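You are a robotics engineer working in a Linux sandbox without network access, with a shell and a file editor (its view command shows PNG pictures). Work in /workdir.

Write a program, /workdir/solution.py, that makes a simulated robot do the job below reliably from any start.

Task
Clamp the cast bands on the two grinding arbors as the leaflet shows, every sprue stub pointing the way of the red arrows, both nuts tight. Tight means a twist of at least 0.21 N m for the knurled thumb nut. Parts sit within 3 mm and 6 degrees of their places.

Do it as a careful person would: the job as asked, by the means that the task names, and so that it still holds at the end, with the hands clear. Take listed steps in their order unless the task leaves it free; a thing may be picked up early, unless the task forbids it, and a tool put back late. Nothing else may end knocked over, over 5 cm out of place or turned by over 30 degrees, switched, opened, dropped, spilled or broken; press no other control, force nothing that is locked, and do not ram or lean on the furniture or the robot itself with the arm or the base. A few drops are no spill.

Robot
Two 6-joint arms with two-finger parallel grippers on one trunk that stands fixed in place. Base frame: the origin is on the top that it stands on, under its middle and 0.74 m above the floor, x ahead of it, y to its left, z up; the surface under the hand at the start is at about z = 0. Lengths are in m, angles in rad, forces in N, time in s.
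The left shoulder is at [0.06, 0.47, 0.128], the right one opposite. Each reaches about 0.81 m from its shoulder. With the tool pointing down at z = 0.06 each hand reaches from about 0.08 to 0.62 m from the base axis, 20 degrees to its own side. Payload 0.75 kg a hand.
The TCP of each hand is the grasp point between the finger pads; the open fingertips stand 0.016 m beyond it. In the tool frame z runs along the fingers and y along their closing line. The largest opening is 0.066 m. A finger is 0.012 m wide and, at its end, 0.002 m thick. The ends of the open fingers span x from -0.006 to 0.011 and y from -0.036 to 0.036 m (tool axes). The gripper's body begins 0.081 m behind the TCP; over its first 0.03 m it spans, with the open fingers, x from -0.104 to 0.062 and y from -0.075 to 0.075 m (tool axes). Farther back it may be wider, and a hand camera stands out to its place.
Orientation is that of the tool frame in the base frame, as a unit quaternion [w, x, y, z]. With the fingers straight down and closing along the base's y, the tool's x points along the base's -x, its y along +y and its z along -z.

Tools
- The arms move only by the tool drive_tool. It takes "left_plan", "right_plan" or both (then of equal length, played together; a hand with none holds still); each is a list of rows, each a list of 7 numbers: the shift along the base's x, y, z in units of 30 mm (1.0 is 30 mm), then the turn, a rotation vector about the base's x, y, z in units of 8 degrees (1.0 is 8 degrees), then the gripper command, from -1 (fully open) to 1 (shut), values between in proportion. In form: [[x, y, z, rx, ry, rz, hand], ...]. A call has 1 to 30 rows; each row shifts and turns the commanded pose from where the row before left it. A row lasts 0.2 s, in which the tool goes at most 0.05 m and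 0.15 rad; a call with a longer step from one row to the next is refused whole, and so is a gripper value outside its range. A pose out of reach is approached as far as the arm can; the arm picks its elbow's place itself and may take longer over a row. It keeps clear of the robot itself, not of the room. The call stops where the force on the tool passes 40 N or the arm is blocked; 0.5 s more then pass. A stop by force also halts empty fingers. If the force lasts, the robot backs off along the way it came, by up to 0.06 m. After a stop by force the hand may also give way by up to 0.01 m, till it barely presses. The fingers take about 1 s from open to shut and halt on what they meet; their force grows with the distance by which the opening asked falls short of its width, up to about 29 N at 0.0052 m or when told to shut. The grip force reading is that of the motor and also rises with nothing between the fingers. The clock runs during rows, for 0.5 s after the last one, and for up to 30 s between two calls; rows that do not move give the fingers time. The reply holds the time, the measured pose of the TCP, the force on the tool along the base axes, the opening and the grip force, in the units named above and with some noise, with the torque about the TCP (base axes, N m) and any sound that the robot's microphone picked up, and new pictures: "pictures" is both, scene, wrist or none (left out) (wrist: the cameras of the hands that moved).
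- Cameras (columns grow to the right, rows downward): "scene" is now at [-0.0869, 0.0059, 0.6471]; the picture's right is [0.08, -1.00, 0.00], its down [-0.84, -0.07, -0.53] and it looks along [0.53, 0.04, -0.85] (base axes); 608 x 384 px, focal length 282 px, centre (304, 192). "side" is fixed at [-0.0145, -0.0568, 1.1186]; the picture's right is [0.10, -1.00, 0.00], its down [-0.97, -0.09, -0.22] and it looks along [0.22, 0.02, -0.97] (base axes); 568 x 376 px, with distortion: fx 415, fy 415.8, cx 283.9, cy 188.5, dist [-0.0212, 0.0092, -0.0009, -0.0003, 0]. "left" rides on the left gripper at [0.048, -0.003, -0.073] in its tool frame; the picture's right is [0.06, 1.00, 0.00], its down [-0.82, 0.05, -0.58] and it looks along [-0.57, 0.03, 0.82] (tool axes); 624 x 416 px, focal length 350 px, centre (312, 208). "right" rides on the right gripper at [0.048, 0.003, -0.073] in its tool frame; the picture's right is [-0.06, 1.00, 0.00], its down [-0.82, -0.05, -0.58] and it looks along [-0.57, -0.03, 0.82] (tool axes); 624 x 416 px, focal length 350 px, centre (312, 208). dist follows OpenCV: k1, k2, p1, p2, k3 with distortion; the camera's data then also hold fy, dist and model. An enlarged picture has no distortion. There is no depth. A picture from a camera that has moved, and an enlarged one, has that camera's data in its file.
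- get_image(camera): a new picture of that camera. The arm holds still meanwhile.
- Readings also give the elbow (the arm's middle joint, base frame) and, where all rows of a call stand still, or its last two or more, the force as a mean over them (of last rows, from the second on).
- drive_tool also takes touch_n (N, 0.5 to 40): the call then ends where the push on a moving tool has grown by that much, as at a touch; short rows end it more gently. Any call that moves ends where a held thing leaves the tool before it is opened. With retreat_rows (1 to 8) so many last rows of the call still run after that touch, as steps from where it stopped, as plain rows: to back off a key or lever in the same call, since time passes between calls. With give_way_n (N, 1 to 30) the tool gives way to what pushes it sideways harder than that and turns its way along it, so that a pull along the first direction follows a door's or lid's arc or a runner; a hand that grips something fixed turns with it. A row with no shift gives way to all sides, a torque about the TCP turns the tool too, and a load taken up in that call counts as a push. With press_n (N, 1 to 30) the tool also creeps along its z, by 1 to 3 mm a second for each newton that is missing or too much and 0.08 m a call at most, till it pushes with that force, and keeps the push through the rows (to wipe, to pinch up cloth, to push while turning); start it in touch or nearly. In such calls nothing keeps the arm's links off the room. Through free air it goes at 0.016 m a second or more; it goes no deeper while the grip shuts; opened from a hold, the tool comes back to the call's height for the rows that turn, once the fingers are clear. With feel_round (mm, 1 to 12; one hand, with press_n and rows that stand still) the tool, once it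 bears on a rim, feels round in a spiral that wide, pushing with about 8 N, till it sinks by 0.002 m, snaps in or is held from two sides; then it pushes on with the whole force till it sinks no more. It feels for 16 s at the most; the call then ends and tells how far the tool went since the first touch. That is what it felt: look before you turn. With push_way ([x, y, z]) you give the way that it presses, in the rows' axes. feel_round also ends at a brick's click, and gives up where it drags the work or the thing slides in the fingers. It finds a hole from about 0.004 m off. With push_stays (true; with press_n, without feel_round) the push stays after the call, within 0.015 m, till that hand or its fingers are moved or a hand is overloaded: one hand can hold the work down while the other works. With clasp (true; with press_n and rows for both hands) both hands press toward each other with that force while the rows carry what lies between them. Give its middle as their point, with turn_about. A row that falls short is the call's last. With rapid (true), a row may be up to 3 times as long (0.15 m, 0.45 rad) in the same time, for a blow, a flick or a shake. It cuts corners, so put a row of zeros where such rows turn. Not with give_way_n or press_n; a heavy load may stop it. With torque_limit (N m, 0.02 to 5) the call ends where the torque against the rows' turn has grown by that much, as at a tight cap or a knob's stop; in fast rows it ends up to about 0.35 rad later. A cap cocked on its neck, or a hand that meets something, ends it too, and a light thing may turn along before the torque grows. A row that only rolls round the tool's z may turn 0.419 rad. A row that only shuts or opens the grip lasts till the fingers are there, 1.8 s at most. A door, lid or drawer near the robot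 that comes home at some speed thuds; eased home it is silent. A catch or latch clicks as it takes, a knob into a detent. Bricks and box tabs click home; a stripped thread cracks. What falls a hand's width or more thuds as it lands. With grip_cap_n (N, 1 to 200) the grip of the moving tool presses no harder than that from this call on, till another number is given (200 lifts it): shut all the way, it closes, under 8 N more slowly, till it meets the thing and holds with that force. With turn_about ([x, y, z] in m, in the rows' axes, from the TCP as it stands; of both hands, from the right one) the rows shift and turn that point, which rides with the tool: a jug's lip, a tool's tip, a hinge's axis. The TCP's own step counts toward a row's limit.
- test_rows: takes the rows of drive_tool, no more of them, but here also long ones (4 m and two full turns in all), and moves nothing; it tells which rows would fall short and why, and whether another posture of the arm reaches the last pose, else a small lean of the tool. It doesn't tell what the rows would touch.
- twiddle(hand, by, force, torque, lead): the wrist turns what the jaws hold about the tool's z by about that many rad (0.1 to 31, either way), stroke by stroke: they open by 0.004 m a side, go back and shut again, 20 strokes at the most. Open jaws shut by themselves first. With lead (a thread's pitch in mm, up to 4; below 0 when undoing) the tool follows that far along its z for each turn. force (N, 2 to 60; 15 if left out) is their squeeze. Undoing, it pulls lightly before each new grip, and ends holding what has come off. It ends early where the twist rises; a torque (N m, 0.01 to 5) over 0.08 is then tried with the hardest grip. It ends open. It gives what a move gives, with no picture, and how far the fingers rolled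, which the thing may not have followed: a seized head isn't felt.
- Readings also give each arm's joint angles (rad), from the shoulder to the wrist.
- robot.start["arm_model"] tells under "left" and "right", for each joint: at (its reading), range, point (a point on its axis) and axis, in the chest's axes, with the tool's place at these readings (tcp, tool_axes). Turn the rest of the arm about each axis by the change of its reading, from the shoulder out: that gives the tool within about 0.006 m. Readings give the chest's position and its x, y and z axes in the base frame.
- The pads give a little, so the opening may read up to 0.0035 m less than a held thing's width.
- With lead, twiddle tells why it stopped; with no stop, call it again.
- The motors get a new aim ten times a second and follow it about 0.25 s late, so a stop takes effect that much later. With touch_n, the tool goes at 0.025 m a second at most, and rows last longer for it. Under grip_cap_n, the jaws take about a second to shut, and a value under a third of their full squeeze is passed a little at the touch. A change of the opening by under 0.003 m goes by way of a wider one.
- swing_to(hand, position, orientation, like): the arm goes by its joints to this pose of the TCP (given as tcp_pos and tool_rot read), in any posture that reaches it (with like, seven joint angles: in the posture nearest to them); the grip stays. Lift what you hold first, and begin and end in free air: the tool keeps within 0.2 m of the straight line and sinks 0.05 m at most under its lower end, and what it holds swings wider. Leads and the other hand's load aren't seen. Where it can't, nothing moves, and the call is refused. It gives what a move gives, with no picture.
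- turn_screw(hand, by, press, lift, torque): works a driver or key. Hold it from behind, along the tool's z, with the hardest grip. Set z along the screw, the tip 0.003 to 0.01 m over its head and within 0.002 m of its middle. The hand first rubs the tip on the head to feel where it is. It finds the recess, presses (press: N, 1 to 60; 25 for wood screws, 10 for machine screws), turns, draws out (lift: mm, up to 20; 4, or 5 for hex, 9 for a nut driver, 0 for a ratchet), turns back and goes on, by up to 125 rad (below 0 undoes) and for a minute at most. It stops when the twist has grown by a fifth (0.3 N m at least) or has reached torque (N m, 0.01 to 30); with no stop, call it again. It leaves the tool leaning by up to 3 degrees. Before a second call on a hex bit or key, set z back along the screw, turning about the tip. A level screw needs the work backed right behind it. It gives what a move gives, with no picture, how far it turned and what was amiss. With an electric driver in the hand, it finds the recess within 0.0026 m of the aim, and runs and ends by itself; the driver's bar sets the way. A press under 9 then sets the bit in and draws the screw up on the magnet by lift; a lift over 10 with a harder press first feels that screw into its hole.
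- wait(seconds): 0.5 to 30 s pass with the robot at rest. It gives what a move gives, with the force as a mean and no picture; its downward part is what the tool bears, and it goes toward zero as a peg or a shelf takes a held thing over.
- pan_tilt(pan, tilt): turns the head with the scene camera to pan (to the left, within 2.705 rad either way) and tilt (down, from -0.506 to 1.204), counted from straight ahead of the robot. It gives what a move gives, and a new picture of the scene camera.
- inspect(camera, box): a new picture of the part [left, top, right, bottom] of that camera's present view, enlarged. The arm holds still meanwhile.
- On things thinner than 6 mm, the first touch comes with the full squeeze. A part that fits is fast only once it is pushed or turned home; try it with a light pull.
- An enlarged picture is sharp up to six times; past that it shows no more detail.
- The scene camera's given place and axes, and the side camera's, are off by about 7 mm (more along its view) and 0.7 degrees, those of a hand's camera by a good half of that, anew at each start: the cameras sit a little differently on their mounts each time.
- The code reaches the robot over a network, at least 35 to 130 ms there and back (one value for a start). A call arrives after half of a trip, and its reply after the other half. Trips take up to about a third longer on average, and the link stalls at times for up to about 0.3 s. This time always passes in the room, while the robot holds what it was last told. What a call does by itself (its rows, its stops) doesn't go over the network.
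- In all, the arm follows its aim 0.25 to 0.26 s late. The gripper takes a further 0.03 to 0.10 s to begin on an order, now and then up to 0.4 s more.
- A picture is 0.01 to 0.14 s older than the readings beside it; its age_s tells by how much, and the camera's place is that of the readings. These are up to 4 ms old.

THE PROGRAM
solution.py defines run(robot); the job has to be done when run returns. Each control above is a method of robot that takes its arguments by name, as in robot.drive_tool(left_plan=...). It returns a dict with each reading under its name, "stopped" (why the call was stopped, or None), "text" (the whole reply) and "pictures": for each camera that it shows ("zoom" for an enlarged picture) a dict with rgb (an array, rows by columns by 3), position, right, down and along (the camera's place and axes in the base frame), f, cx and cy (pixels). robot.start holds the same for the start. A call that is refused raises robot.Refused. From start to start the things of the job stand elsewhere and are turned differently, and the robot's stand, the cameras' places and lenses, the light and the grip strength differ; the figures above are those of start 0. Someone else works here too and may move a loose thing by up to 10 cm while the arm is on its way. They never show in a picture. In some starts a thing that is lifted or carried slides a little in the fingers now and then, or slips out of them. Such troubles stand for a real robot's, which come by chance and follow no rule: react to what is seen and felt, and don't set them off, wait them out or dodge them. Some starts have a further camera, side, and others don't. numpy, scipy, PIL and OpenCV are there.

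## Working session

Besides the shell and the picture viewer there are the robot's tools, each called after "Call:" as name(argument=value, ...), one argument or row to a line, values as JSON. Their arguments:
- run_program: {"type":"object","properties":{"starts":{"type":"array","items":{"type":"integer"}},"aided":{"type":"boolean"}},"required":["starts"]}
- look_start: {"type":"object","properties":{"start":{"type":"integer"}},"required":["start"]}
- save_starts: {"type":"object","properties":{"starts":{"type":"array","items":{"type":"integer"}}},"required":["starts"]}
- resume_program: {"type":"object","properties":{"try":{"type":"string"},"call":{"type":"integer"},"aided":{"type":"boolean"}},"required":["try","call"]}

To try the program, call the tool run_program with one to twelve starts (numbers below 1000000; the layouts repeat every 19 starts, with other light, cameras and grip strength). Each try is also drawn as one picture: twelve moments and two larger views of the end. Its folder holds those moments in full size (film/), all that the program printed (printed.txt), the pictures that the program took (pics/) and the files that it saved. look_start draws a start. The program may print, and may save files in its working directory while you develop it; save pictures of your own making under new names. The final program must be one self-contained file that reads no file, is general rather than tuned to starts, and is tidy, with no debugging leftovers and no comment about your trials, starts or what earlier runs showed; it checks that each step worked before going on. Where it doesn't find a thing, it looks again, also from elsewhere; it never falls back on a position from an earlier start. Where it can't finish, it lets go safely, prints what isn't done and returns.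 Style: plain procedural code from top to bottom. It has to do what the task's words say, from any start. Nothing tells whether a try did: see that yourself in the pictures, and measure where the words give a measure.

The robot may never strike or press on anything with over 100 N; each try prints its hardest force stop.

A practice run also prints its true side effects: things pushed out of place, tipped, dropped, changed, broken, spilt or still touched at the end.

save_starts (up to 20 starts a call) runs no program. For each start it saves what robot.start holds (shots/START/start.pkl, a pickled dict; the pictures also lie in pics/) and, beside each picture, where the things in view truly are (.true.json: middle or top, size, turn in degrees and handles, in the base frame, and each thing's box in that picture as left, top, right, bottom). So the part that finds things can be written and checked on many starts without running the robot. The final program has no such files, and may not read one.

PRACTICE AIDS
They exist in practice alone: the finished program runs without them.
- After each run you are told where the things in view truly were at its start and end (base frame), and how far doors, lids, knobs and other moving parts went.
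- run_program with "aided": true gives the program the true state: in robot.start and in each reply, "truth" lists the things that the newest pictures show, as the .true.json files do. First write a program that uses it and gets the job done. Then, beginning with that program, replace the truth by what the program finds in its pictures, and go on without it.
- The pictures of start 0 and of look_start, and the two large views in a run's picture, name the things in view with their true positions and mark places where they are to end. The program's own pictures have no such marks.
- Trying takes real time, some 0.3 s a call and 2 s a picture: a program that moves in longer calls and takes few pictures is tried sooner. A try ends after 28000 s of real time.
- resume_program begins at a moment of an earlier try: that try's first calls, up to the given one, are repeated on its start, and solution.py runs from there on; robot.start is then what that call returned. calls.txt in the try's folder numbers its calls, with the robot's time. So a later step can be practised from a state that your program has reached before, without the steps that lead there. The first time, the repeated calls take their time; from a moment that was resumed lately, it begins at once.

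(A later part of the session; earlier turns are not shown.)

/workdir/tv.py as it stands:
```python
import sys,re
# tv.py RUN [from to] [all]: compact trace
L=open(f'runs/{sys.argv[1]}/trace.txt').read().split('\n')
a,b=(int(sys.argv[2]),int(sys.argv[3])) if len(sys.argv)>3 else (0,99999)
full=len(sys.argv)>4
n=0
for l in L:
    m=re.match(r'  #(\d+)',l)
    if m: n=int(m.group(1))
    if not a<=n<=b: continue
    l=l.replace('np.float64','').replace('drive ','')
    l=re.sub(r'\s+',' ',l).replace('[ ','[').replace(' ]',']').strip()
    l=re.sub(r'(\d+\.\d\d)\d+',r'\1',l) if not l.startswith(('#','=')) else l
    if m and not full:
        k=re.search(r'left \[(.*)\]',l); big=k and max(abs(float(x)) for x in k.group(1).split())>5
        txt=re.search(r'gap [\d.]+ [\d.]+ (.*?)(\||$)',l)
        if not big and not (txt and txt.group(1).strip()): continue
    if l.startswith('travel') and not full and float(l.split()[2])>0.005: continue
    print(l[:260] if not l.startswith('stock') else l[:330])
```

Call:
run_program(
  starts=[107,110,111,103],
)

```text
start 107: the program ran to its end; ended at 1219 s after 768 calls; force stops 0; side effects: none; picture: runs/032_start107/film.png
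truly, at the start (base frame, m): cast rose gold band middle [0.172, 0.248, 0.024], turned -80.0 degrees; blue spacer middle [0.144, 0.202, 0.024], turned 127.0 degrees; cast rose gold band middle [0.117, 0.157, 0.024], turned 74.0 degrees; small clamp collar middle [0.224, 0.219, 0.028], turned -55.0 degrees; cast yellow gold band middle [0.198, 0.172, 0.024], turned -2.0 degrees; black spacer middle [0.168, 0.125, 0.024], turned 151.0 degrees; cast yellow gold band middle [0.151, -0.159, 0.024], turned 84.0 degrees; black spacer middle [0.154, -0.216, 0.024], turned 31.0 degrees; cast yellow gold band middle [0.157, -0.273, 0.024], turned -122.0 degrees; blue spacer middle [0.21, -0.157, 0.024], turned -45.0 degrees; cast rose gold band middle [0.214, -0.214, 0.024], turned -98.0 degrees; large clamp collar middle [0.218, -0.266, 0.028], turned 109.0 degrees; orange bridge bar middle [0.276, -0.029, 0.018], turned -82.0 degrees; knurled thumb nut middle [0.28, -0.177, 0.008], turned -13.0 degrees; knurled thumb nut middle [0.094, -0.035, 0.008], turned 50.0 degrees; leaflet middle [0.466, 0.002, 0.133], turned -91.0 degrees
truly, at the end (base frame, m): cast rose gold band middle [0.166, 0.007, 0.029], turned 180.0 degrees; blue spacer middle [0.168, -0.077, 0.048], turned 125.0 degrees; cast rose gold band middle [0.166, 0.007, 0.042], turned 179.0 degrees; small clamp collar middle [0.013, 0.084, 0.007], turned -55.0 degrees; cast yellow gold band middle [0.166, -0.077, 0.029], turned 180.0 degrees; black spacer middle [0.168, 0.007, 0.048], turned 150.0 degrees; cast yellow gold band middle [0.15, -0.16, 0.024], turned 84.0 degrees; black spacer middle [0.168, 0.007, 0.035], turned 31.0 degrees; cast yellow gold band middle [0.166, -0.077, 0.042], turned -180.0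 degrees; blue spacer middle [0.168, -0.077, 0.035], turned -44.0 degrees; cast rose gold band middle [0.015, -0.051, 0.003], turned 73.0 degrees; large clamp collar middle [0.218, -0.267, 0.028], turned 109.0 degrees; orange bridge bar middle [0.276, -0.029, 0.018], turned -82.0 degrees; knurled thumb nut middle [0.28, -0.177, 0.008], turned -13.0 degrees; knurled thumb nut middle [0.094, -0.035, 0.008], turned 50.0 degrees; right ring board middle [0.184, -0.214, 0.012], turned -86.0 degrees
planted small collar [15. 74.]
planted rose band [ 15. -68.]
Stopped: no rose band was found that a hand can get at. Not done: rose band, yellow band, small collar, large collar, bar, nut, nut.

start 110: the program ran to its end; ended at 719 s after 487 calls; force stops 0; side effects: none; picture: runs/032_start110/film.png
truly, at the start (base frame, m): cast rose gold band middle [0.106, 0.231, 0.024], turned -18.0 degrees; blue spacer middle [0.132, 0.185, 0.024], turned -171.0 degrees; cast rose gold band middle [0.16, 0.14, 0.024], turned 136.0 degrees; small clamp collar middle [0.155, 0.263, 0.028], turned 7.0 degrees; cast yellow gold band middle [0.184, 0.218, 0.024], turned 60.0 degrees; black spacer middle [0.212, 0.17, 0.024], turned -147.0 degrees; cast yellow gold band middle [0.093, -0.141, 0.024], turned 81.0 degrees; black spacer middle [0.093, -0.198, 0.024], turned 28.0 degrees; cast yellow gold band middle [0.093, -0.255, 0.024], turned -125.0 degrees; blue spacer middle [0.153, -0.142, 0.024], turned -48.0 degrees; cast rose gold band middle [0.153, -0.199, 0.024], turned -101.0 degrees; large clamp collar middle [0.154, -0.252, 0.028], turned 106.0 degrees; orange bridge bar middle [0.307, 0.04, 0.018], turned -89.0 degrees; knurled thumb nut middle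 [0.319, -0.073, 0.008], turned -159.0 degrees; knurled thumb nut middle [0.273, -0.191, 0.008], turned -47.0 degrees; left ring board middle [0.158, 0.201, 0.012], turned -58.0 degrees
truly, at the end (base frame, m): cast rose gold band middle [0.166, 0.057, 0.029], turned 179.0 degrees; blue spacer middle [0.168, -0.027, 0.035], turned -150.0 degrees; cast rose gold band middle [0.166, 0.057, 0.054], turned 179.0 degrees; small clamp collar middle [0.154, 0.264, 0.028], turned 7.0 degrees; cast yellow gold band middle [0.034, 0.049, 0.003], turned -1.0 degrees; black spacer middle [0.168, 0.057, 0.035], turned -146.0 degrees; cast yellow gold band middle [0.166, -0.027, 0.029], turned -180.0 degrees; black spacer middle [0.168, 0.057, 0.048], turned 28.0 degrees; cast yellow gold band middle [0.166, -0.027, 0.042], turned -180.0 degrees; blue spacer middle [0.168, -0.027, 0.048], turned -48.0 degrees; cast rose gold band middle [0.166, 0.057, 0.042], turned -180.0 degrees; large clamp collar middle [0.016, -0.074, 0.007], turned 146.0 degrees; orange bridge bar middle [0.307, 0.04, 0.018], turned -89.0 degrees; knurled thumb nut middle [0.319, -0.073, 0.008], turned -159.0 degrees; knurled thumb nut middle [0.273, -0.191, 0.008], turned -47.0 degrees; left ring board middle [0.158, 0.201, 0.012], turned -58.0 degrees
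planted yellow band [-38.  64.]
planted large collar [ 13. -74.]
Stopped: no yellow band was found that a hand can get at. Not done: yellow band, small collar, large collar, bar, nut, nut.

start 111: the program ran to its end; ended at 1243 s after 905 calls; force stops 0; side effects: none; picture: runs/032_start111/film.png
truly, at the start (base frame, m): cast rose gold band middle [0.043, 0.214, 0.024], turned -37.0 degrees; blue spacer middle [0.054, 0.162, 0.024], turned 170.0 degrees; cast rose gold band middle [0.066, 0.11, 0.024], turned 117.0 degrees; small clamp collar middle [0.1, 0.229, 0.028], turned -12.0 degrees; cast yellow gold band middle [0.114, 0.177, 0.024], turned 41.0 degrees; black spacer middle [0.126, 0.122, 0.024], turned -166.0 degrees; cast yellow gold band middle [0.121, -0.216, 0.024], turned 90.0 degrees; black spacer middle [0.13, -0.272, 0.024], turned 37.0 degrees; cast yellow gold band middle [0.138, -0.328, 0.024], turned -116.0 degrees; blue spacer middle [0.18, -0.208, 0.024], turned -39.0 degrees; cast rose gold band middle [0.189, -0.264, 0.024], turned -92.0 degrees; large clamp collar middle [0.198, -0.316, 0.028], turned 115.0 degrees; orange bridge bar middle [0.286, 0.053, 0.018], turned -92.0 degrees; knurled thumb nut middle [0.244, 0.284, 0.008], turned -12.0 degrees; knurled thumb nut middle [0.244, -0.1, 0.008], turned -82.0 degrees; leaflet middle [0.469, -0.001, 0.133], turned -91.0 degrees
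truly, at the end (base frame, m): cast rose gold band middle [0.166, 0.007, 0.029], turned 180.0 degrees; blue spacer middle [0.168, -0.077, 0.035], turned -147.0 degrees; cast rose gold band middle [0.166, 0.007, 0.054], turned -179.0 degrees; small clamp collar middle [0.168, 0.007, 0.064], turned 3.0 degrees; cast yellow gold band middle [0.166, -0.077, 0.029], turned -180.0 degrees; black spacer middle [0.168, 0.007, 0.048], turned -165.0 degrees; cast yellow gold band middle [0.166, -0.077, 0.054], turned 179.0 degrees; black spacer middle [0.168, 0.007, 0.035], turned 72.0 degrees; cast yellow gold band middle [0.166, -0.077, 0.041], turned -179.0 degrees; blue spacer middle [0.168, -0.077, 0.048], turned -38.0 degrees; cast rose gold band middle [0.166, 0.007, 0.041], turned 180.0 degrees; large clamp collar middle [0.168, -0.077, 0.064], turned 105.0 degrees; orange bridge bar middle [0.167, -0.036, 0.075], turned 90.0 degrees; knurled thumb nut middle [0.168, -0.077, 0.087], turned -88.0 degrees; knurled thumb nut middle [0.168, 0.007, 0.087], turned 39.0 degrees; right ring board middle [0.159, -0.268, 0.012], turned -81.0 degrees
planted nut [ 32. -60.]
The left nut is tight: 0.32 N m.
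The right nut is tight: 0.32 N m.

start 103: the program ran to its end; ended at 920 s after 581 calls; force stops 0; side effects: none; picture: runs/032_start103/film.png
truly, at the start (base frame, m): cast rose gold band middle [0.298, 0.232, 0.024], turned -51.0 degrees; blue spacer middle [0.295, 0.179, 0.024], turned 156.0 degrees; cast rose gold band middle [0.294, 0.126, 0.024], turned 103.0 degrees; small clamp collar middle [0.356, 0.233, 0.028], turned -26.0 degrees; cast yellow gold band middle [0.357, 0.179, 0.024], turned 27.0 degrees; black spacer middle [0.355, 0.123, 0.024], turned -180.0 degrees; cast yellow gold band middle [0.244, -0.134, 0.024], turned 44.0 degrees; black spacer middle [0.211, -0.181, 0.024], turned -9.0 degrees; cast yellow gold band middle [0.176, -0.226, 0.024], turned -162.0 degrees; blue spacer middle [0.292, -0.171, 0.024], turned -85.0 degrees; cast rose gold band middle [0.258, -0.217, 0.024], turned -138.0 degrees; large clamp collar middle [0.227, -0.26, 0.028], turned 69.0 degrees; orange bridge bar middle [0.304, 0.005, 0.018], turned -94.0 degrees; knurled thumb nut middle [0.171, 0.304, 0.008], turned 155.0 degrees; knurled thumb nut middle [0.028, -0.102, 0.008], turned 11.0 degrees; wooden rest middle [0.304, 0.005, 0.007], turned -94.0 degrees
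truly, at the end (base frame, m): cast rose gold band middle [0.216, 0.057, 0.042], turned -179.0 degrees; blue spacer middle [0.218, -0.027, 0.036], turned -164.0 degrees; cast rose gold band middle [0.216, 0.057, 0.029], turned -179.0 degrees; small clamp collar middle [0.356, 0.233, 0.028], turned -26.0 degrees; cast yellow gold band middle [0.216, -0.027, 0.042], turned 180.0 degrees; black spacer middle [0.218, 0.057, 0.048], turned 170.0 degrees; cast yellow gold band middle [0.244, -0.135, 0.024], turned 44.0 degrees; black spacer middle [0.218, 0.057, 0.035], turned -20.0 degrees; cast yellow gold band middle [0.216, -0.027, 0.029], turned -178.0 degrees; blue spacer middle [-0.016, -0.061, 0.003], turned -106.0 degrees; cast rose gold band middle [0.258, -0.217, 0.024], turned -138.0 degrees; large clamp collar middle [0.227, -0.261, 0.028], turned 69.0 degrees; orange bridge bar middle [0.304, 0.005, 0.018], turned -94.0 degrees; knurled thumb nut middle [-0.03, 0.073, 0.008], turned 153.0 degrees; knurled thumb nut middle [0.028, -0.102, 0.008], turned 11.0 degrees; right ring board middle [0.235, -0.198, 0.012], turned -126.0 degrees
planted nut [-38.  58.]
planted blue spacer [-24. -69.]
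Stopped: no blue spacer was found that a hand can get at. Not done: blue spacer, rose band, yellow band, small collar, large collar, bar, nut, nut.
```

```bash
cd /workdir; for n in 107 110 103 111; do echo "######## $n"; python3 tv.py 032_start$n 0 99999 all | awk '/PLANT/{p=1} /===== JOB/{p=0} p' | grep -v "^travel\|^plan\|^stub" | grep -E "PLANT|0\.4|22\.9|31\.5|upright|fallen|test|gap 0.02[0-9]+ [23][0-9]" | tail -16 | cut -c1-170; python3 tv.py 032_start$n | grep -c DRAW; done
```

```text
######## 107
#98 167.2 r F [-1.2, 8.4, -0.4] T 0.14 gap 0.0333 0.1 | to [35.8 -126.1 118. -70. 0.] left [1.5 -0. -0.1 -0.3 -0.1]
#99 168.9 r F [-1.6, 8.1, 0.8] T -0.07 gap 0.0333 0.1 | to [35.8 -126.1 117. -70. 22.9] left [-0.2 -0.2 -1.8 -0.2 0.2]
#100 170.9 r F [0.6, 1.1, 4.0] T -0.02 gap 0.0333 0.0 | to [35.8 -126.1 40. -70. 22.9] left [-0.6 -0.4 1.2 -0. 0.2]
upright rose band [35.07 -124.69 -2.05] score 0.82 sup 0.88
#102 172.8 r F [0.3, -0.8, 4.3] T 0.0 gap 0.0333 0.1 | to [35.7 -126.4 6.6 -70. 22.9] left [0. 0.9 0.3 0.6 0.4]
#103 174.0 r F [-0.9, -5.1, 15.5] T -0.25 gap 0.0327 0.0 | to [35.7 -126.4 -1.4 -70. 22.9] left [0.1 -0.3 -1.7 0.2 0.1]
#104 175.1 r F [2.1, -6.4, 16.2] T -0.2 gap 0.0325 0.0 | to [35.7 -126.4 -1.4 -70. 22.9] left [0.2 0.3 -1.5 0.1 -0.1]
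#105 176.1 r F [1.6, -6.4, 15.9] T -0.14 gap 0.0328 0.0 | to [35.7 -126.4 -1.4 -70. 22.9] left [0.5 0.2 -1.5 0.1 -0.1]
#106 177.1 r F [0.5, -8.5, 20.0] T -0.17 gap 0.0326 0.0 | to [35.7 -126.4 -1.4 -70. 22.9] left [0.3 -0.2 -1.7 0.1 -0.2]
#107 178.1 r F [1.8, -7.6, 21.3] T -0.21 gap 0.0326 0.1 | to [35.7 -126.4 -1.4 -70. 22.9] left [0.2 0.2 -1.7 0.2 -0.4]
#108 179.5 r F [0.9, -9.8, 16.7] T -0.12 gap 0.0202 30.2
#109 182.7 r F [1.7, -8.2, 6.3] T -0.01 gap 0.0202 30.1 | to [15.3 -69.7 1.8 -70. 22.9] left [-1.1 -2.8 1. 0.6 0.]
#111 186.1 r F [-0.8, 0.3, -5.6] T 0.02 gap 0.0331 0.1 | to [15.3 -69.7 40. -70. 22.9] left [0.5 -2. 1.5 0.1 -0.2]
#112 187.9 r F [-1.8, 7.3, -1.8] T -0.02 gap 0.0331 0.1 | to [35.8 -126.1 40. -70. 22.9] left [0.2 0.7 2.6 -0.1 0.1]
#113 189.5 r F [-0.9, 0.4, -5.2] T 0.08 gap 0.0331 0.0 | to [35.6 -126.8 117. -69.9 22.8] left [0.1 0.2 0.3 -0.1 -0.2]
#114 191.2 r F [1.3, -7.7, -2.5] T 0.11 gap 0.0331 0.0 | to [35.6 -126.8 118. -69.9 0.] left [-1.4 -1.2 5.4 0.3 0.4]
2
######## 110
#91 144.3 r F [-0.4, 1.6, 4.2] T -0.09 gap 0.0249 32.7
#92 145.9 r F [-1.7, 0.6, -4.9] T -0.01 gap 0.0249 33.2 | to [151. -256.9 41.8 -39.9 -0.] left [-0. -1. -0.3 -0.2 -0.1]
#93 147.4 r F [1.7, -0.3, -4.6] T 0.07 gap 0.0249 32.8 | to [151.1 -255.9 118. -39.8 0.] left [0.3 0.5 -1.2 0.1 -0.1]
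#94 149.6 r F [2.3, -7.4, -2.7] T -0.1 gap 0.0249 32.6 | to [6.2 -133.5 118. 0. 0.] left [1. -0.3 -0.5 0.1 -0.]
#95 151.4 r F [-0.6, 0.7, 2.8] T -0.06 gap 0.0249 32.8 | to [6.2 -133.5 25.2 0. 0.] left [0.3 -0.5 -0.5 -0.3 0.2]
#96 153.4 r F [-0.1, 1.0, 3.5] T -0.05 gap 0.0249 32.5 | to [6.2 -133.5 5.2 0. 0.] left [0.3 -0.3 -0.6 -0.3 0.2]
#102 168.5 r F [-0.6, 7.3, 0.7] T 0.05 gap 0.0389 0.1 | to [2.3 -135.3 117. 260. 22.9] left [-0.2 0.9 0.2 0.2 0.3]
#103 170.4 r F [1.7, 1.0, 4.3] T -0.05 gap 0.0389 0.1 | to [2.3 -135.3 40. 260. 22.9] left [-0.3 0. 0.9 0.1 0.1]
upright large collar [4.64 -132.92 2.03] score 0.73 sup 0.82
#105 171.9 r F [-1.1, 0.9, 4.5] T 0.03 gap 0.0389 0.1 | to [4.3 -134.7 18. 260. 22.9] left [0.9 0.7 -0.2 0.1 0.1]
#106 173.5 r F [-1.2, 0.7, 3.9] T 0.0 gap 0.0389 0.0 | to [4.3 -134.7 5.6 260. 22.9] left [0.5 -0.3 -0.5 0.2 -0.1]
#107 174.9 r F [-1.5, 3.0, 4.9] T -0.08 gap 0.0252 33.2
#108 178.1 r F [0.3, -7.1, 0.9] T -0.01 gap 0.0252 33.1 | to [12.7 -76.2 7.1 260. 22.9] left [-0. 0. -0.9 -0.1 0.]
#110 180.2 r F [0.9, -4.3, 0.3] T 0.05 gap 0.0385 0.1 | to [12.7 -76.2 40. 260. 22.9] left [-2.4 -2.5 30.4 0. -0.5]
#111 182.0 r F [-2.6, 7.1, -2.6] T -0.08 gap 0.0385 0.1 | to [2.3 -135.3 40. 260. 22.9] left [-1.4 4.6 7.3 0.4 1.3]
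#113 185.3 r F [0.5, -7.0, -2.7] T -0.1 gap 0.0385 0.0 | to [3.6 -139.9 118. 259.7 0.] left [-2.3 2.8 3.6 0.4 0.6]
1
######## 103
#103 160.4 r F [0.8, 8.0, 1.9] T -0.14 gap 0.0366 0.0 | to [119. -197.5 118. -10.4 0.] left [0.4 -0.8 0.1 -0.2 0.2]
#105 169.1 r F [2.5, -10.1, -1.9] T -0.13 gap 0.0366 0.1 | to [-44.7 -126.7 118. 250. 0.] left [-0.3 -0.4 2. 0.2 0.2]
#106 170.7 r F [-3.3, 9.7, 1.6] T -0.02 gap 0.0366 0.1 | to [-44.7 -126.7 117. 250. 22.9] left [1. 0.3 -0.5 0.1 -0.1]
#107 172.7 r F [-1.8, 2.0, 4.9] T 0.0 gap 0.0366 0.0 | to [-44.7 -126.7 40. 250. 22.9] left [0.6 -0.6 -0.9 0. -0.]
upright blue spacer [-45.44 -123.92 -0.16] score 0.82 sup 0.83
#109 174.5 r F [-0.5, 1.8, 4.3] T 0.01 gap 0.0366 0.2 | to [-46.1 -125.6 7.8 250. 22.9] left [0.5 -0.3 -0.7 0.1 -0.2]
#110 175.8 r F [-1.5, -0.6, 9.8] T 0.05 gap 0.036 0.1 | to [-46.1 -125.6 0.5 250. 22.9] left [0.8 -0.4 -1.8 -0.2 -0.3]
#111 176.8 r F [1.1, -4.9, 8.3] T 0.16 gap 0.0367 0.0 | to [-46.1 -125.6 0.5 250. 22.9] left [0.7 -0.6 -1.9 -0.1 -0.3]
#112 177.8 r F [0.3, -4.5, 10.3] T 0.1 gap 0.0366 0.0 | to [-46.1 -125.6 0.5 250. 22.9] left [0.7 -0.6 -1.9 -0.1 -0.3]
#113 178.7 r F [0.1, -4.5, 9.4] T -0.06 gap 0.0366 0.0 | to [-46.1 -125.6 0.5 250. 22.9] left [0.8 -0.5 -1.6 -0.2 -0.2]
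#114 179.7 r F [0.5, -5.5, 10.4] T 0.0 gap 0.0365 0.0 | to [-46.1 -125.6 0.5 250. 22.9] left [0.5 -0.2 -1.4 -0.1 0.]
#115 181.2 r F [-2.1, -1.1, 14.7] T -0.03 gap 0.0229 33.4
#116 184.2 r F [0.8, -10.3, 5.1] T 0.02 gap 0.0229 33.1 | to [-24.1 -70.3 3.3 250. 22.9] left [4.9 4.5 1. -0.7 -0.2]
#118 186.7 r F [-1.8, 1.0, -6.3] T -0.06 gap 0.0369 0.1 | to [-24.1 -70.3 40. 250. 22.9] left [2.4 7.9 33.7 0.3 0.5]
#119 188.5 r F [-3.3, 8.7, -2.8] T 0.1 gap 0.0369 0.0 | to [-44.7 -126.7 40. 250. 22.9] left [1. 0.6 1.3 -0.1 -0.2]
#125 202.3 swing r F [-0.4, 0.0, 1.3] T 0.12 gap 0.0369 0.1
4
######## 111
#61 88.4 r F [2.7, 7.8, 0.7] T 0.08 gap 0.0261 25.3 | to [105.4 -232.9 118. 19.9 0.] left [-1.2 -0.5 0.5 0. 0.]
#62 90.1 r F [1.0, -10.2, -3.0] T 0.1 gap 0.0261 24.9 | to [52.2 -116.4 118. -10. 0.] left [-0.4 1.7 0.1 0.2 0.1]
#63 91.9 r F [0.4, 1.6, 3.9] T 0.08 gap 0.0261 25.7 | to [52.2 -116.4 28.1 -10. 0.] left [1.9 1.1 -0.3 0.3 0.1]
#64 93.8 r F [0.0, 1.7, 3.8] T -0.11 gap 0.0261 25.2 | to [52.2 -116.4 8.1 -10. 0.] left [0.8 -1.7 0.3 -0.2 0.1]
#65 95.6 r F [-0.5, -0.5, -0.4] T -0.08 gap 0.0387 0.0
#68 101.7 r F [-0.1, 9.4, 0.8] T -0.03 gap 0.0387 0.0 | to [51.7 -114.8 117. -70. 22.9] left [-1. -0.5 -0.2 0.2 0.2]
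#69 103.6 r F [0.2, 1.1, 4.9] T -0.03 gap 0.0387 0.0 | to [51.7 -114.8 40. -70. 22.9] left [-0.5 -0.4 1.3 0.1 -0.1]
upright nut [52.56 -115.14 0.08] score 0.73 sup 1.0
#71 105.2 r F [0.5, 2.1, 4.2] T -0.01 gap 0.0387 0.0 | to [52. -113.5 18.1 -70. 22.9] left [0. 0.7 -1.1 0.1 -0.1]
#72 106.7 r F [-0.3, 1.2, 4.2] T -0.02 gap 0.0387 0.1 | to [52. -113.5 6.9 -70. 22.9] left [0. -0.2 -0.4 0.1 -0.2]
#73 108.5 r F [0.0, -2.4, 4.1] T -0.1 gap 0.0266 25.1
#74 111.6 r F [0.4, -9.2, 0.0] T 0.04 gap 0.0266 24.6 | to [31.2 -58.4 7.2 -70. 22.9] left [0.3 -1.9 -0.5 -0.1 0.]
#76 113.7 r F [0.9, -3.2, -5.3] T 0.03 gap 0.0389 0.0 | to [31.2 -58.4 40. -70. 22.9] left [0.6 -1. 31.7 -0.1 0.6]
#77 115.4 r F [-0.1, 9.3, -2.8] T -0.03 gap 0.0389 0.1 | to [51.7 -114.8 40. -70. 22.9] left [3.4 0.8 2.1 -0.6 0.1]
#79 118.5 r F [0.4, -9.0, -2.9] T 0.07 gap 0.0389 0.1 | to [48.3 -115.6 118. -69.4 0.] left [2.5 0.1 1.4 -0.1 0.]
#80 122.3 r F [9.3, 2.5, 1.5] T -0.14 gap 0.0389 0.0 | to [330. -430. 170. 0. 0.] left [1.9 4.1 -0.4 0.4 0.2]
1
```

```bash
cd /workdir && ls && wc -l src/*.py && cat build.sh && sed -n 225,420p src/f_task.py
```

```text
a1.py
an.py
build.sh
c1.py
c2.py
cal.pkl
ch1.py
ch2.py
ch3.py
ch4.py
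ch5.py
chk.py
dev.py
e10.py
e11.py
e2.py
e3.py
e5.py
e6.py
e7.py
e8.py
e9.py
ed.py
exp.py
exp_nuts.py
exp_old.py
final_candidate_1.py
fp1.py
fp2.py
fp3.py
fp4.pkl
fp4.py
fp5.py
fp6.py
g1.py
g2.py
lib.py
lib0.py
m1.py
m2.py
m3.py
mkexp.py
n1.py
n2.py
n3.py
nutheld.pkl
p1.py
p2.py
pics
q0.py
q1.pkl
q1.py
q2.py
q3.py
q4.py
q5.py
q6.py
r1.py
runs
shots
smoke.py
solution.py
src
src_v1
src_v2
src_v3
src_v4
src_v5
src_v6
src_v7
st1.py
start0
sv.py
sv2.py
t1.py
t10.py
t11.py
t12.py
t13.py
t14.py
t15.py
t16.py
t17.py
t2.py
t3.py
t4.py
t5.py
t6.py
t7.py
t8.py
t9.py
tile.py
tv.py
v
w1.py
w2.py
  208 src/a_head.py
  292 src/b_vision.py
  109 src/c_find.py
  183 src/c_tumbled.py
  169 src/d_motion.py
  271 src/e_survey.py
  703 src/f_task.py
 1935 total
#!/bin/bash
# build.sh exp|dev|final
cd /workdir
case $1 in
 exp) cat src/*.py | sed 's/^\( *\)#T /\1/' > solution.py; echo 'STRESS=SEED=0;ROWS=(7,36)' >> solution.py; cat exp.py dev.py >> solution.py;;
 dev) cat src/*.py | sed 's/^\( *\)#T /\1/' > solution.py; echo "STRESS=${2:-0};SEED=${3:-0};ROWS=(${4:-7},${5:-36})" >> solution.py; cat dev.py >> solution.py;;
 final) cat src/*.py | grep -v '^ *#T ' > solution.py;;
esac
python3 -c "import ast;ast.parse(open('solution.py').read())"; python3 -m pyflakes solution.py 2>/dev/null | head; wc -l solution.py
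    return arm["opening"] == 0 and arm["gap"] > 2 * SHAPES[kind][0] - 3.3 * MM


def close_on(robot, arm, kind, pose, yaw, lean=0.0):
    """Comes down round the part and grips it. Gives its pose in the tool's frame, or None."""
    spot = grip_spot(kind, pose, yaw, lean)
    left = settle(robot, arm, over(spot, top_of(kind, pose) + 0.002), 0.008, 2.5 * MM, 2.5 * MM)
    if np.abs(left[:3]).max() < 5 * MM:
        left = settle(robot, arm, spot, 0.004, 1.5 * MM, 0.9 * MM)
    if np.abs(left[:3]).max() > (3 if lies_flat(kind, pose) else 5) * MM:
        return None
    held = np.linalg.inv(true_tool(arm, arm["joints"], arm["errors"])) @ pose
    held[1, 3] -= middle_of(kind, held)[1]
    set_opening(robot, arm, 0)
    widest = 2 * SHAPES[kind][0] + (1.3 if lies_flat(kind, pose) else 6 if kind in BANDS else 2.5) * MM
    return held if holding(arm, kind) and arm["gap"] < widest else None


def take(robot, arm, kind, pose, yaw, lean):
    """Grips and lifts the part. Gives its pose in the tool's frame, or None."""
    held = close_on(robot, arm, kind, pose, yaw, lean)
    if held is not None:
        glide(robot, arm, spot_of(arm) + [0, 0, 0.016, 0, 0], 0.005, free=False)
        rise(robot, arm)
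    return held if holding(arm, kind) else None


def ways_to_shove(shop, arm, kind, pose):
    """Strokes of the shut fingers, from behind the part or within its bore, that bring it to more room. Best first."""
    middle, top, points = middle_of(kind, pose), top_of(kind, pose), obstacles_round(shop, kind, pose)
    body, options = carried(pose, np.vstack(pieces_of(kind))) - middle, []
    depths = min(7 * MM, 0.7 * np.ptp(body[:, 2])), 3 * MM
    for angle in heading(pose[:, 0]) + (np.array([-90, 90]) if kind == "bar" else np.arange(0, 360, 20)) * DEGREE:
        way = np.array([np.cos(angle), np.sin(angle), 0])
        gaps = [apart(points, middle + length * way).min() for length in np.linspace(0, 0.036, 4)]
        if min(gaps) < min(gaps[0] - 2 * MM, SHAPES[kind][0]):
            continue
        starts = [((body @ way).min() - 0.009, yaw) for yaw in yaws_like(angle + np.array([-1, 1]) * np.pi / 2)]
        if lies_flat(kind, pose) and kind not in ("bar", "nut"):
            starts += [(0, yaw) for yaw in ALL_YAWS[::3]]
        for (back, yaw), depth, lean in product(starts, depths, (0, -0.4, 0.4)):
            tip = middle + 3 * MM * np.array([np.cos(yaw), np.sin(yaw), 0])
            ends = [kept_above(spot_at(tip + length * way, top - depth, yaw, lean), 0) for length in (back, 0.025)]
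            clear = min(room(arm, points, spot, 0) for spot in (*ends, sum(ends) / 2, *map(over, ends)))
            if clear > 0.5 * MM:
                merit = min(clear, 0.006) + depth + 0.3 * min(gaps[-1], 0.035)
                options.append((merit - 0.02 * abs(lean) - 0.004 * failures_near(shop, pose, yaw), ends))
    return [ends for _, ends in sorted(options, key=lambda option: -option[0])]


def shove(robot, shop, arm, kind, pose):
    """Pushes a part that cannot be gripped as it lies toward the open table."""
    for start, end in ways_to_shove(shop, arm, kind, pose):
        if can_come_to(robot, arm, start) and can_come_to(robot, arm, end):
            #T tr('SHOVE',start*[1000,1000,1000,57.3,57.3],end*[1000,1000,1000,57.3,57.3])
            rise(robot, arm)
            arm["opening"] = MM
            travel(robot, shop, arm, over(start))
            glide(robot, arm, over(start, TRAVEL - MM))
            settle(robot, arm, over(start, top_of(kind, pose) + 0.01), 0.015, 1.5 * MM, 2 * MM)
            if np.abs(settle(robot, arm, start, 0.004, 2 * MM, MM)[:3]).max() < 4 * MM:
                glide(robot, arm, end, 0.004, free=False)
            rise(robot, arm)
            shop["bad grips"].append(spot_at(pose[:3, 3], 0, start[3]))
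            set_opening(robot, arm, opening_for(kind))
            return


def ways_from_trunk(shop, arm, kind, pose):
    """Grips of a hand that leans away from the trunk, each with the spot that it can slide out to. Best first."""
    points, options = obstacles_round(shop, kind, pose), []
    for yaw, lean in product(ALL_YAWS, (0.4, 0.55)):
        grip = grip_spot(kind, pose, yaw, lean)
        end = grip + 0.06 * np.array([np.cos(yaw), np.sin(yaw), 0, 0, 0])
        if apart(end, [0, 0]) > 0.105 and end[0] > -0.06:
            spots = grip, over(grip, 0.04), (grip + end) / 2, end, over(end, TRAVEL - MM), over(end)
            clear = min(room(arm, points, spot, opening_for(kind)) for spot in spots)
            if clear > 0.5 * MM:
                merit = min(clear, 0.012) + 0.1 * min(apart(points, end).min(), 0.05) - 0.005 * lean
                options.append((merit - 0.004 * failures_near(shop, pose, yaw), grip, end))
    return [ends for _, *ends in sorted(options, key=lambda option: -option[0])]


def draw_from_trunk(robot, shop, kind, pose):
    """Slides a part out from beside the trunk, where an upright hand has no room."""
    arm = min(shop["arms"], key=lambda arm: apart(arm["shoulder"], pose[:3, 3]))
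    bring_in(robot, shop, arm)
    for grip, end in ways_from_trunk(shop, arm, kind, pose):
        if can_come_to(robot, arm, end):
            #T tr('DRAW',grip*[1000,1000,1000,57.3,57.3],end*[1000,1000,1000,57.3,57.3])
            rise(robot, arm)
            arm["opening"] = opening_for(kind)
            travel(robot, shop, arm, over(end))
            for spot in (over(end, TRAVEL - MM), over(end, 0.04), over(grip, 0.04)):
                glide(robot, arm, spot, 0.015)
            pose = look_at(robot, arm, kind, pose, 0.016)
            if pose is not None and room(arm, obstacles_round(shop, kind, pose), grip_spot(kind, pose, *grip[3:]),
                                         arm["opening"]) > 0:
                close_on(robot, arm, kind, pose, *grip[3:])
            glide(robot, arm, over(end, spot_of(arm)[2] + 1.5 * MM), 0.005, free=False)
            let_go(robot, arm, kind)
            shop["bad grips"].append(grip)
            return


def seen_in_hand(robot, arm, kind, held):
    """The held part's pose in the tool's frame as the hand's camera sees it now."""
    expected = true_tool(arm, arm["joints"], arm["errors"]) @ held
    view = close_view(robot, arm, expected[:3, 3] + [0, 0, SHAPES[kind][2] / 2], 0.11 if kind == "bar" else 0.055)
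    image, expected = likeness(view, kind, 1.0), view["tool"] @ held
    axes = np.kron(np.eye(2), view["tool"][:3, :3])
    fits = []
    matched = expected if kind == "bar" else match_part(view, image, kind, expected, 0.009)[0]
    first = fit_freely if kind == "nut" else fit_part
    for fit, start, slide, tilt in ((first, expected, 0.8 * MM, 0.02), (fit_freely, matched, 3 * MM, 0.2)):
        spread = axes @ np.diag(np.array([slide, 0.5 * MM, slide, 0.01, tilt, 0.02]) ** 2) @ axes.T
        fits.append(fit(view, image, kind, start, spread))
    pose, support = fits[0] if fits[0][1] > fits[1][1] - 0.08 else fits[1]
    if support < 0.5:
        pose = expected
    if kind in BANDS:
        turned, clarity = along_stub(view, image, kind, pose)
        pose = turned if clarity > 0.25 else pose
    #T new=np.linalg.inv(view['tool'])@pose;tr('held',new[:3,3]*1000,'change',np.round(difference(new,held)*[1000,1000,1000,57.3,57.3,57.3],1),[round(f[1],2) for f in fits]);keep('held',view=view,kind=kind,T=pose,held=held)
    return np.linalg.inv(view["tool"]) @ pose


def spot_for(held, goal, yaw, z, lean=0.0):
    """The spot at which the middle of the held part's underside is over the goal at height z."""
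    return np.r_[[*goal[:2, 3], z] - (tool_at([0, 0, 0, yaw, lean]) @ held)[:3, 3], yaw, lean]


def let_go(robot, arm, kind):
    set_opening(robot, arm, opening_for(kind))
    rise(robot, arm)


def set_down(robot, shop, arm, kind, held, target, yaw, lean=0.0):
    """Puts the held part on the table and notes where it is."""
    hanging = tool_at([0, 0, 0, yaw, lean]) @ held
    spot = kept_above(spot_for(held, target, yaw, hanging[2, 3] - foot_of(kind, hanging) + 0.001, lean), 0)
    travel(robot, shop, arm, over(spot))
    for rest, pace in ((0.02, 0.02), (0, 0.004)):
        if holding(arm, kind):
            glide(robot, arm, over(spot, spot[2] + rest), pace, free=rest > 0)
    if holding(arm, kind):
        pose = true_tool(arm, arm["joints"], arm["errors"]) @ held
        place = [*middle_of(kind, pose)[:2], 0]
        shop["parts"].append(dict(kind=kind, pose=level(place, heading(pose[:, 0])), score=2, worth=2, misses=0))
    let_go(robot, arm, kind)


def put_aside(robot, shop, arm, kind, held):
    target = free_place(shop, kind, [arm])
    yaws = yaws_like(heading(target[:, 0]) + np.array([0, np.pi])) if kind == "bar" else ALL_YAWS
    yaw = best_yaw(arm, obstacles(shop), target[:3, 3], opening_for(kind), yaws, spot_of(arm)[3])
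    set_down(robot, shop, arm, kind, held, target, yaw)


# ---------------------------------------------------------------- stacking

def as_felt(arm, goal):
    """The goal, shifted as far as the arbors have been pushing this hand aside."""
    return nudged(goal, np.r_[sum(arm["offsets"], np.zeros(2)) / (len(arm["offsets"]) + 1), np.zeros(4)])


def lower(robot, arm, kind, held, aim, yaw):
    """Lowers the held part from over the studs to the aim, giving way to what guides it. False if it sticks."""
    if kind in ("bar", "nut"):
        settle(robot, arm, spot_for(held, aim, yaw, STUD_TOP + 0.006), 0.004, 1.5 * MM, 2 * MM)
        settle(robot, arm, spot_for(held, aim, yaw, STUD_TOP + 0.002), 0.003, 0.8 * MM, 1.5 * MM)
        stages = [(STUD_TOP - 0.005, 0.002), (aim[2, 3] + 0.001, 0.003)]
    else:
        last = aim[2, 3] + 0.002
        stages = [(CONE_TOP + 0.002, 0.006), (max(SHANK_TOP - 0.007, last), 0.004), (last, 0.006)]
    for z, pace in stages:
        for again in (False, True):
            if not holding(arm, kind):
                return False
            left = glide(robot, arm, spot_for(held, aim, yaw, z), pace, free=False)
            if z - left[2] < CONE_TOP - 0.003 and kind not in ("bar", "nut"):
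                aim = nudged(aim, np.r_[-left[:2] * min(1, max(0, 1 - MM / np.linalg.norm(left[:2]))), np.zeros(4)])
            if left[2] < -(3 * MM if again or z - left[2] > STUD_TOP - 0.002 else 0.01):
                return False
            if left[2] > -1.8 * MM and abs(left[3]) < DEGREE:
                break
    return holding(arm, kind)


def put_on(robot, shop, arm, kind, held, goal, yaw):
    """Puts the held part over its arbor, or the bar over both. Gives its pose in the hand and whether it got down."""
    points = obstacles(shop)
    square = level(goal[:3, 3], heading(shop["plate"][:, 0]))
    beside = [spot_at(carried(square, [x, 0, 0]), TRAVEL, yaw) for x in (-0.035, 0.035)]
    merits = [min(0.015, room(arm, points, spot, 0.03)) - 0.01 * apart(spot, spot_of(arm)) for spot in beside]
    travel(robot, shop, arm, beside[np.argmax(merits)])
```

```bash
cd /workdir && python3 tv.py 032_start107 0 99999 all | grep -B3 -A16 DRAW | cut -c1-220 | head -120
```

```text
upright rose band [14.18 -64.31 -0.46] score 0.45 sup 0.52
fallen [13.90 -64.20 4.97] tilt 19.71 -155.43 foot -1.5 score 0.31 sup 0.50
stub 32.00 0.00
DRAW [37.05 -70.29 0.7 -50.00 22.92] [75.61 -116.25 0.7 -50.00 22.92]
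travel 2 0.01
#556 855.8 r F [-0.5, 9.9, 0.3] T -0.13 gap 0.0334 0.1 | to [77.7 -105.6 118. -19.9 0.] left [-0.1 -1.6 1.2 0.1 0.1]
#557 857.6 r F [1.4, 7.7, -0.4] T 0.14 gap 0.0334 0.1 | to [75.6 -116.3 118. -50. 0.] left [0.2 0.5 0.5 0.1 0.1]
#558 859.3 r F [0.5, 8.9, -0.1] T -0.06 gap 0.0334 0.1 | to [75.6 -116.3 117. -50. 22.9] left [-0.8 -0.5 -1.7 -0.1 0.1]
#559 861.3 r F [1.2, 0.6, 3.8] T -0.02 gap 0.0334 0.0 | to [75.6 -116.3 40. -50. 22.9] left [0. -0. -1.5 -0.1 -0.2]
#560 862.9 r F [0.2, -7.0, 0.6] T 0.08 gap 0.0334 0.1 | to [37.1 -70.3 40. -50. 22.9] left [1.1 0.6 -0.1 0.1 -0.1]
upright rose band [18.82 -63.23 18.5] score 0.08 sup 0.41
fallen [19.16 -65.73 18.72] tilt 76.40 -61.71 foot 8.14 score 0.14 sup 0.40
#562 866.9 r F [0.1, 8.7, -1.5] T -0.06 gap 0.0334 0.1 | to [75.6 -116.3 41.6 -50. 22.9] left [0.8 0.1 0.7 -0.1 0.2]
#563 868.5 r F [0.7, -0.3, -5.6] T 0.06 gap 0.0334 0.1 | to [74.8 -116.4 117. -49.9 22.7] left [0.9 0.2 0.2 -0.3 0.1]
#564 870.1 r F [0.6, -8.0, -2.3] T 0.11 gap 0.0334 0.0 | to [74.8 -116.4 118. -49.9 0.] left [0.4 -0.3 0.5 0.3 0.]
travel 1 0.01
#565 873.7 r F [7.3, 2.9, 0.6] T -0.15 gap 0.0334 0.1 | to [330. -430. 170. 0. 0.] left [0.8 1.5 -0.1 0.3 0.2]
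#566 874.5 swing r F [-4.5, -2.0, -3.2] T 0.09 gap 0.0334 0.1
stock bar(273,-40)0.74 large(217,-278)0.65 nut(279,-188)0.75 nut(93,-46)0.66 small(7,70)0.65 yello(149,-171)0.33
stock bar(274,-42)0.74 large(217,-278)0.65 nut(279,-188)0.76 nut(93,-46)0.66 small(7,70)0.66 yello(149,-171)0.33
--
#710 1117.1 l F [4.6, -8.9, 1.0] T 0.11 gap 0.0368 0.1 | to [258.6 153.8 118. -20.1 0.] left [-0.4 0.3 0.6 -0. -0.3]
#711 1120.0 l F [7.3, -3.0, 1.5] T 0.12 gap 0.0368 0.0 | to [330. 430. 170. 0. 0.] left [0.3 0.9 0.2 -0.1 -0.2]
#712 1120.8 swing l F [-3.7, 0.0, -2.0] T 0.14 gap 0.0368 0.0
DRAW [36.05 -70.29 0.7 -50.00 22.92] [74.61 -116.25 0.7 -50.00 22.92]
travel 1 0.01
#714 1124.7 r F [1.6, -8.3, -2.7] T 0.09 gap 0.0334 0.0 | to [74.6 -116.3 118. -50. 0.] left [0.3 -0.2 -0.1 -0. -0.1]
#715 1126.3 r F [1.1, 8.2, -0.1] T -0.04 gap 0.0334 0.0 | to [74.6 -116.3 117. -50. 22.9] left [-1.5 0.1 -0.4 -0.1 0.1]
#716 1128.3 r F [0.3, -0.3, 3.6] T -0.01 gap 0.0334 0.1 | to [74.6 -116.3 40. -50. 22.9] left [0.4 1.2 0.2 -0.1 0.2]
#717 1130.1 r F [0.4, -7.9, -0.8] T 0.05 gap 0.0334 0.0 | to [36.1 -70.3 40. -50. 22.9] left [-0.1 -0. -0. 0. -0.]
upright rose band [18.25 -62.99 18.5] score 0.15 sup 0.44
fallen [16.57 -64.63 8.24] tilt 49.52 -57.96 foot -1.5 score 0.18 sup 0.57
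#719 1133.9 r F [0.5, 8.4, -2.5] T -0.09 gap 0.0334 0.0 | to [74.6 -116.3 41.5 -50. 22.9] left [0.3 -0. 0.8 -0.1 -0.1]
#720 1135.5 r F [-0.3, 0.0, -4.8] T 0.08 gap 0.0334 0.1 | to [74.3 -116.2 117. -49.9 23.] left [-0.1 0.7 0.4 0.3 -0.]
#721 1137.2 r F [-0.3, -8.2, -2.2] T 0.09 gap 0.0334 0.0 | to [74.3 -116.2 118. -49.9 0.] left [-0.4 -0.6 0.6 0.2 -0.2]
travel 1 0.01
#722 1140.9 r F [6.8, 3.7, 1.9] T -0.12 gap 0.0334 0.0 | to [330. -430. 170. 0. 0.] left [0.8 1.3 1. -0.2 -0.3]
#723 1141.7 swing r F [-3.9, -1.9, -3.2] T 0.13 gap 0.0334 0.1
stock bar(273,-40)0.74 large(217,-278)0.64 nut(279,-188)0.75 nut(92,-46)0.64 small(7,70)0.65 yello(149,-171)0.33
stock bar(274,-40)0.74 large(217,-278)0.64 nut(279,-188)0.76 nut(93,-46)0.65 small(7,70)0.65 yello(149,-171)0.32
travel 2 0.01
```

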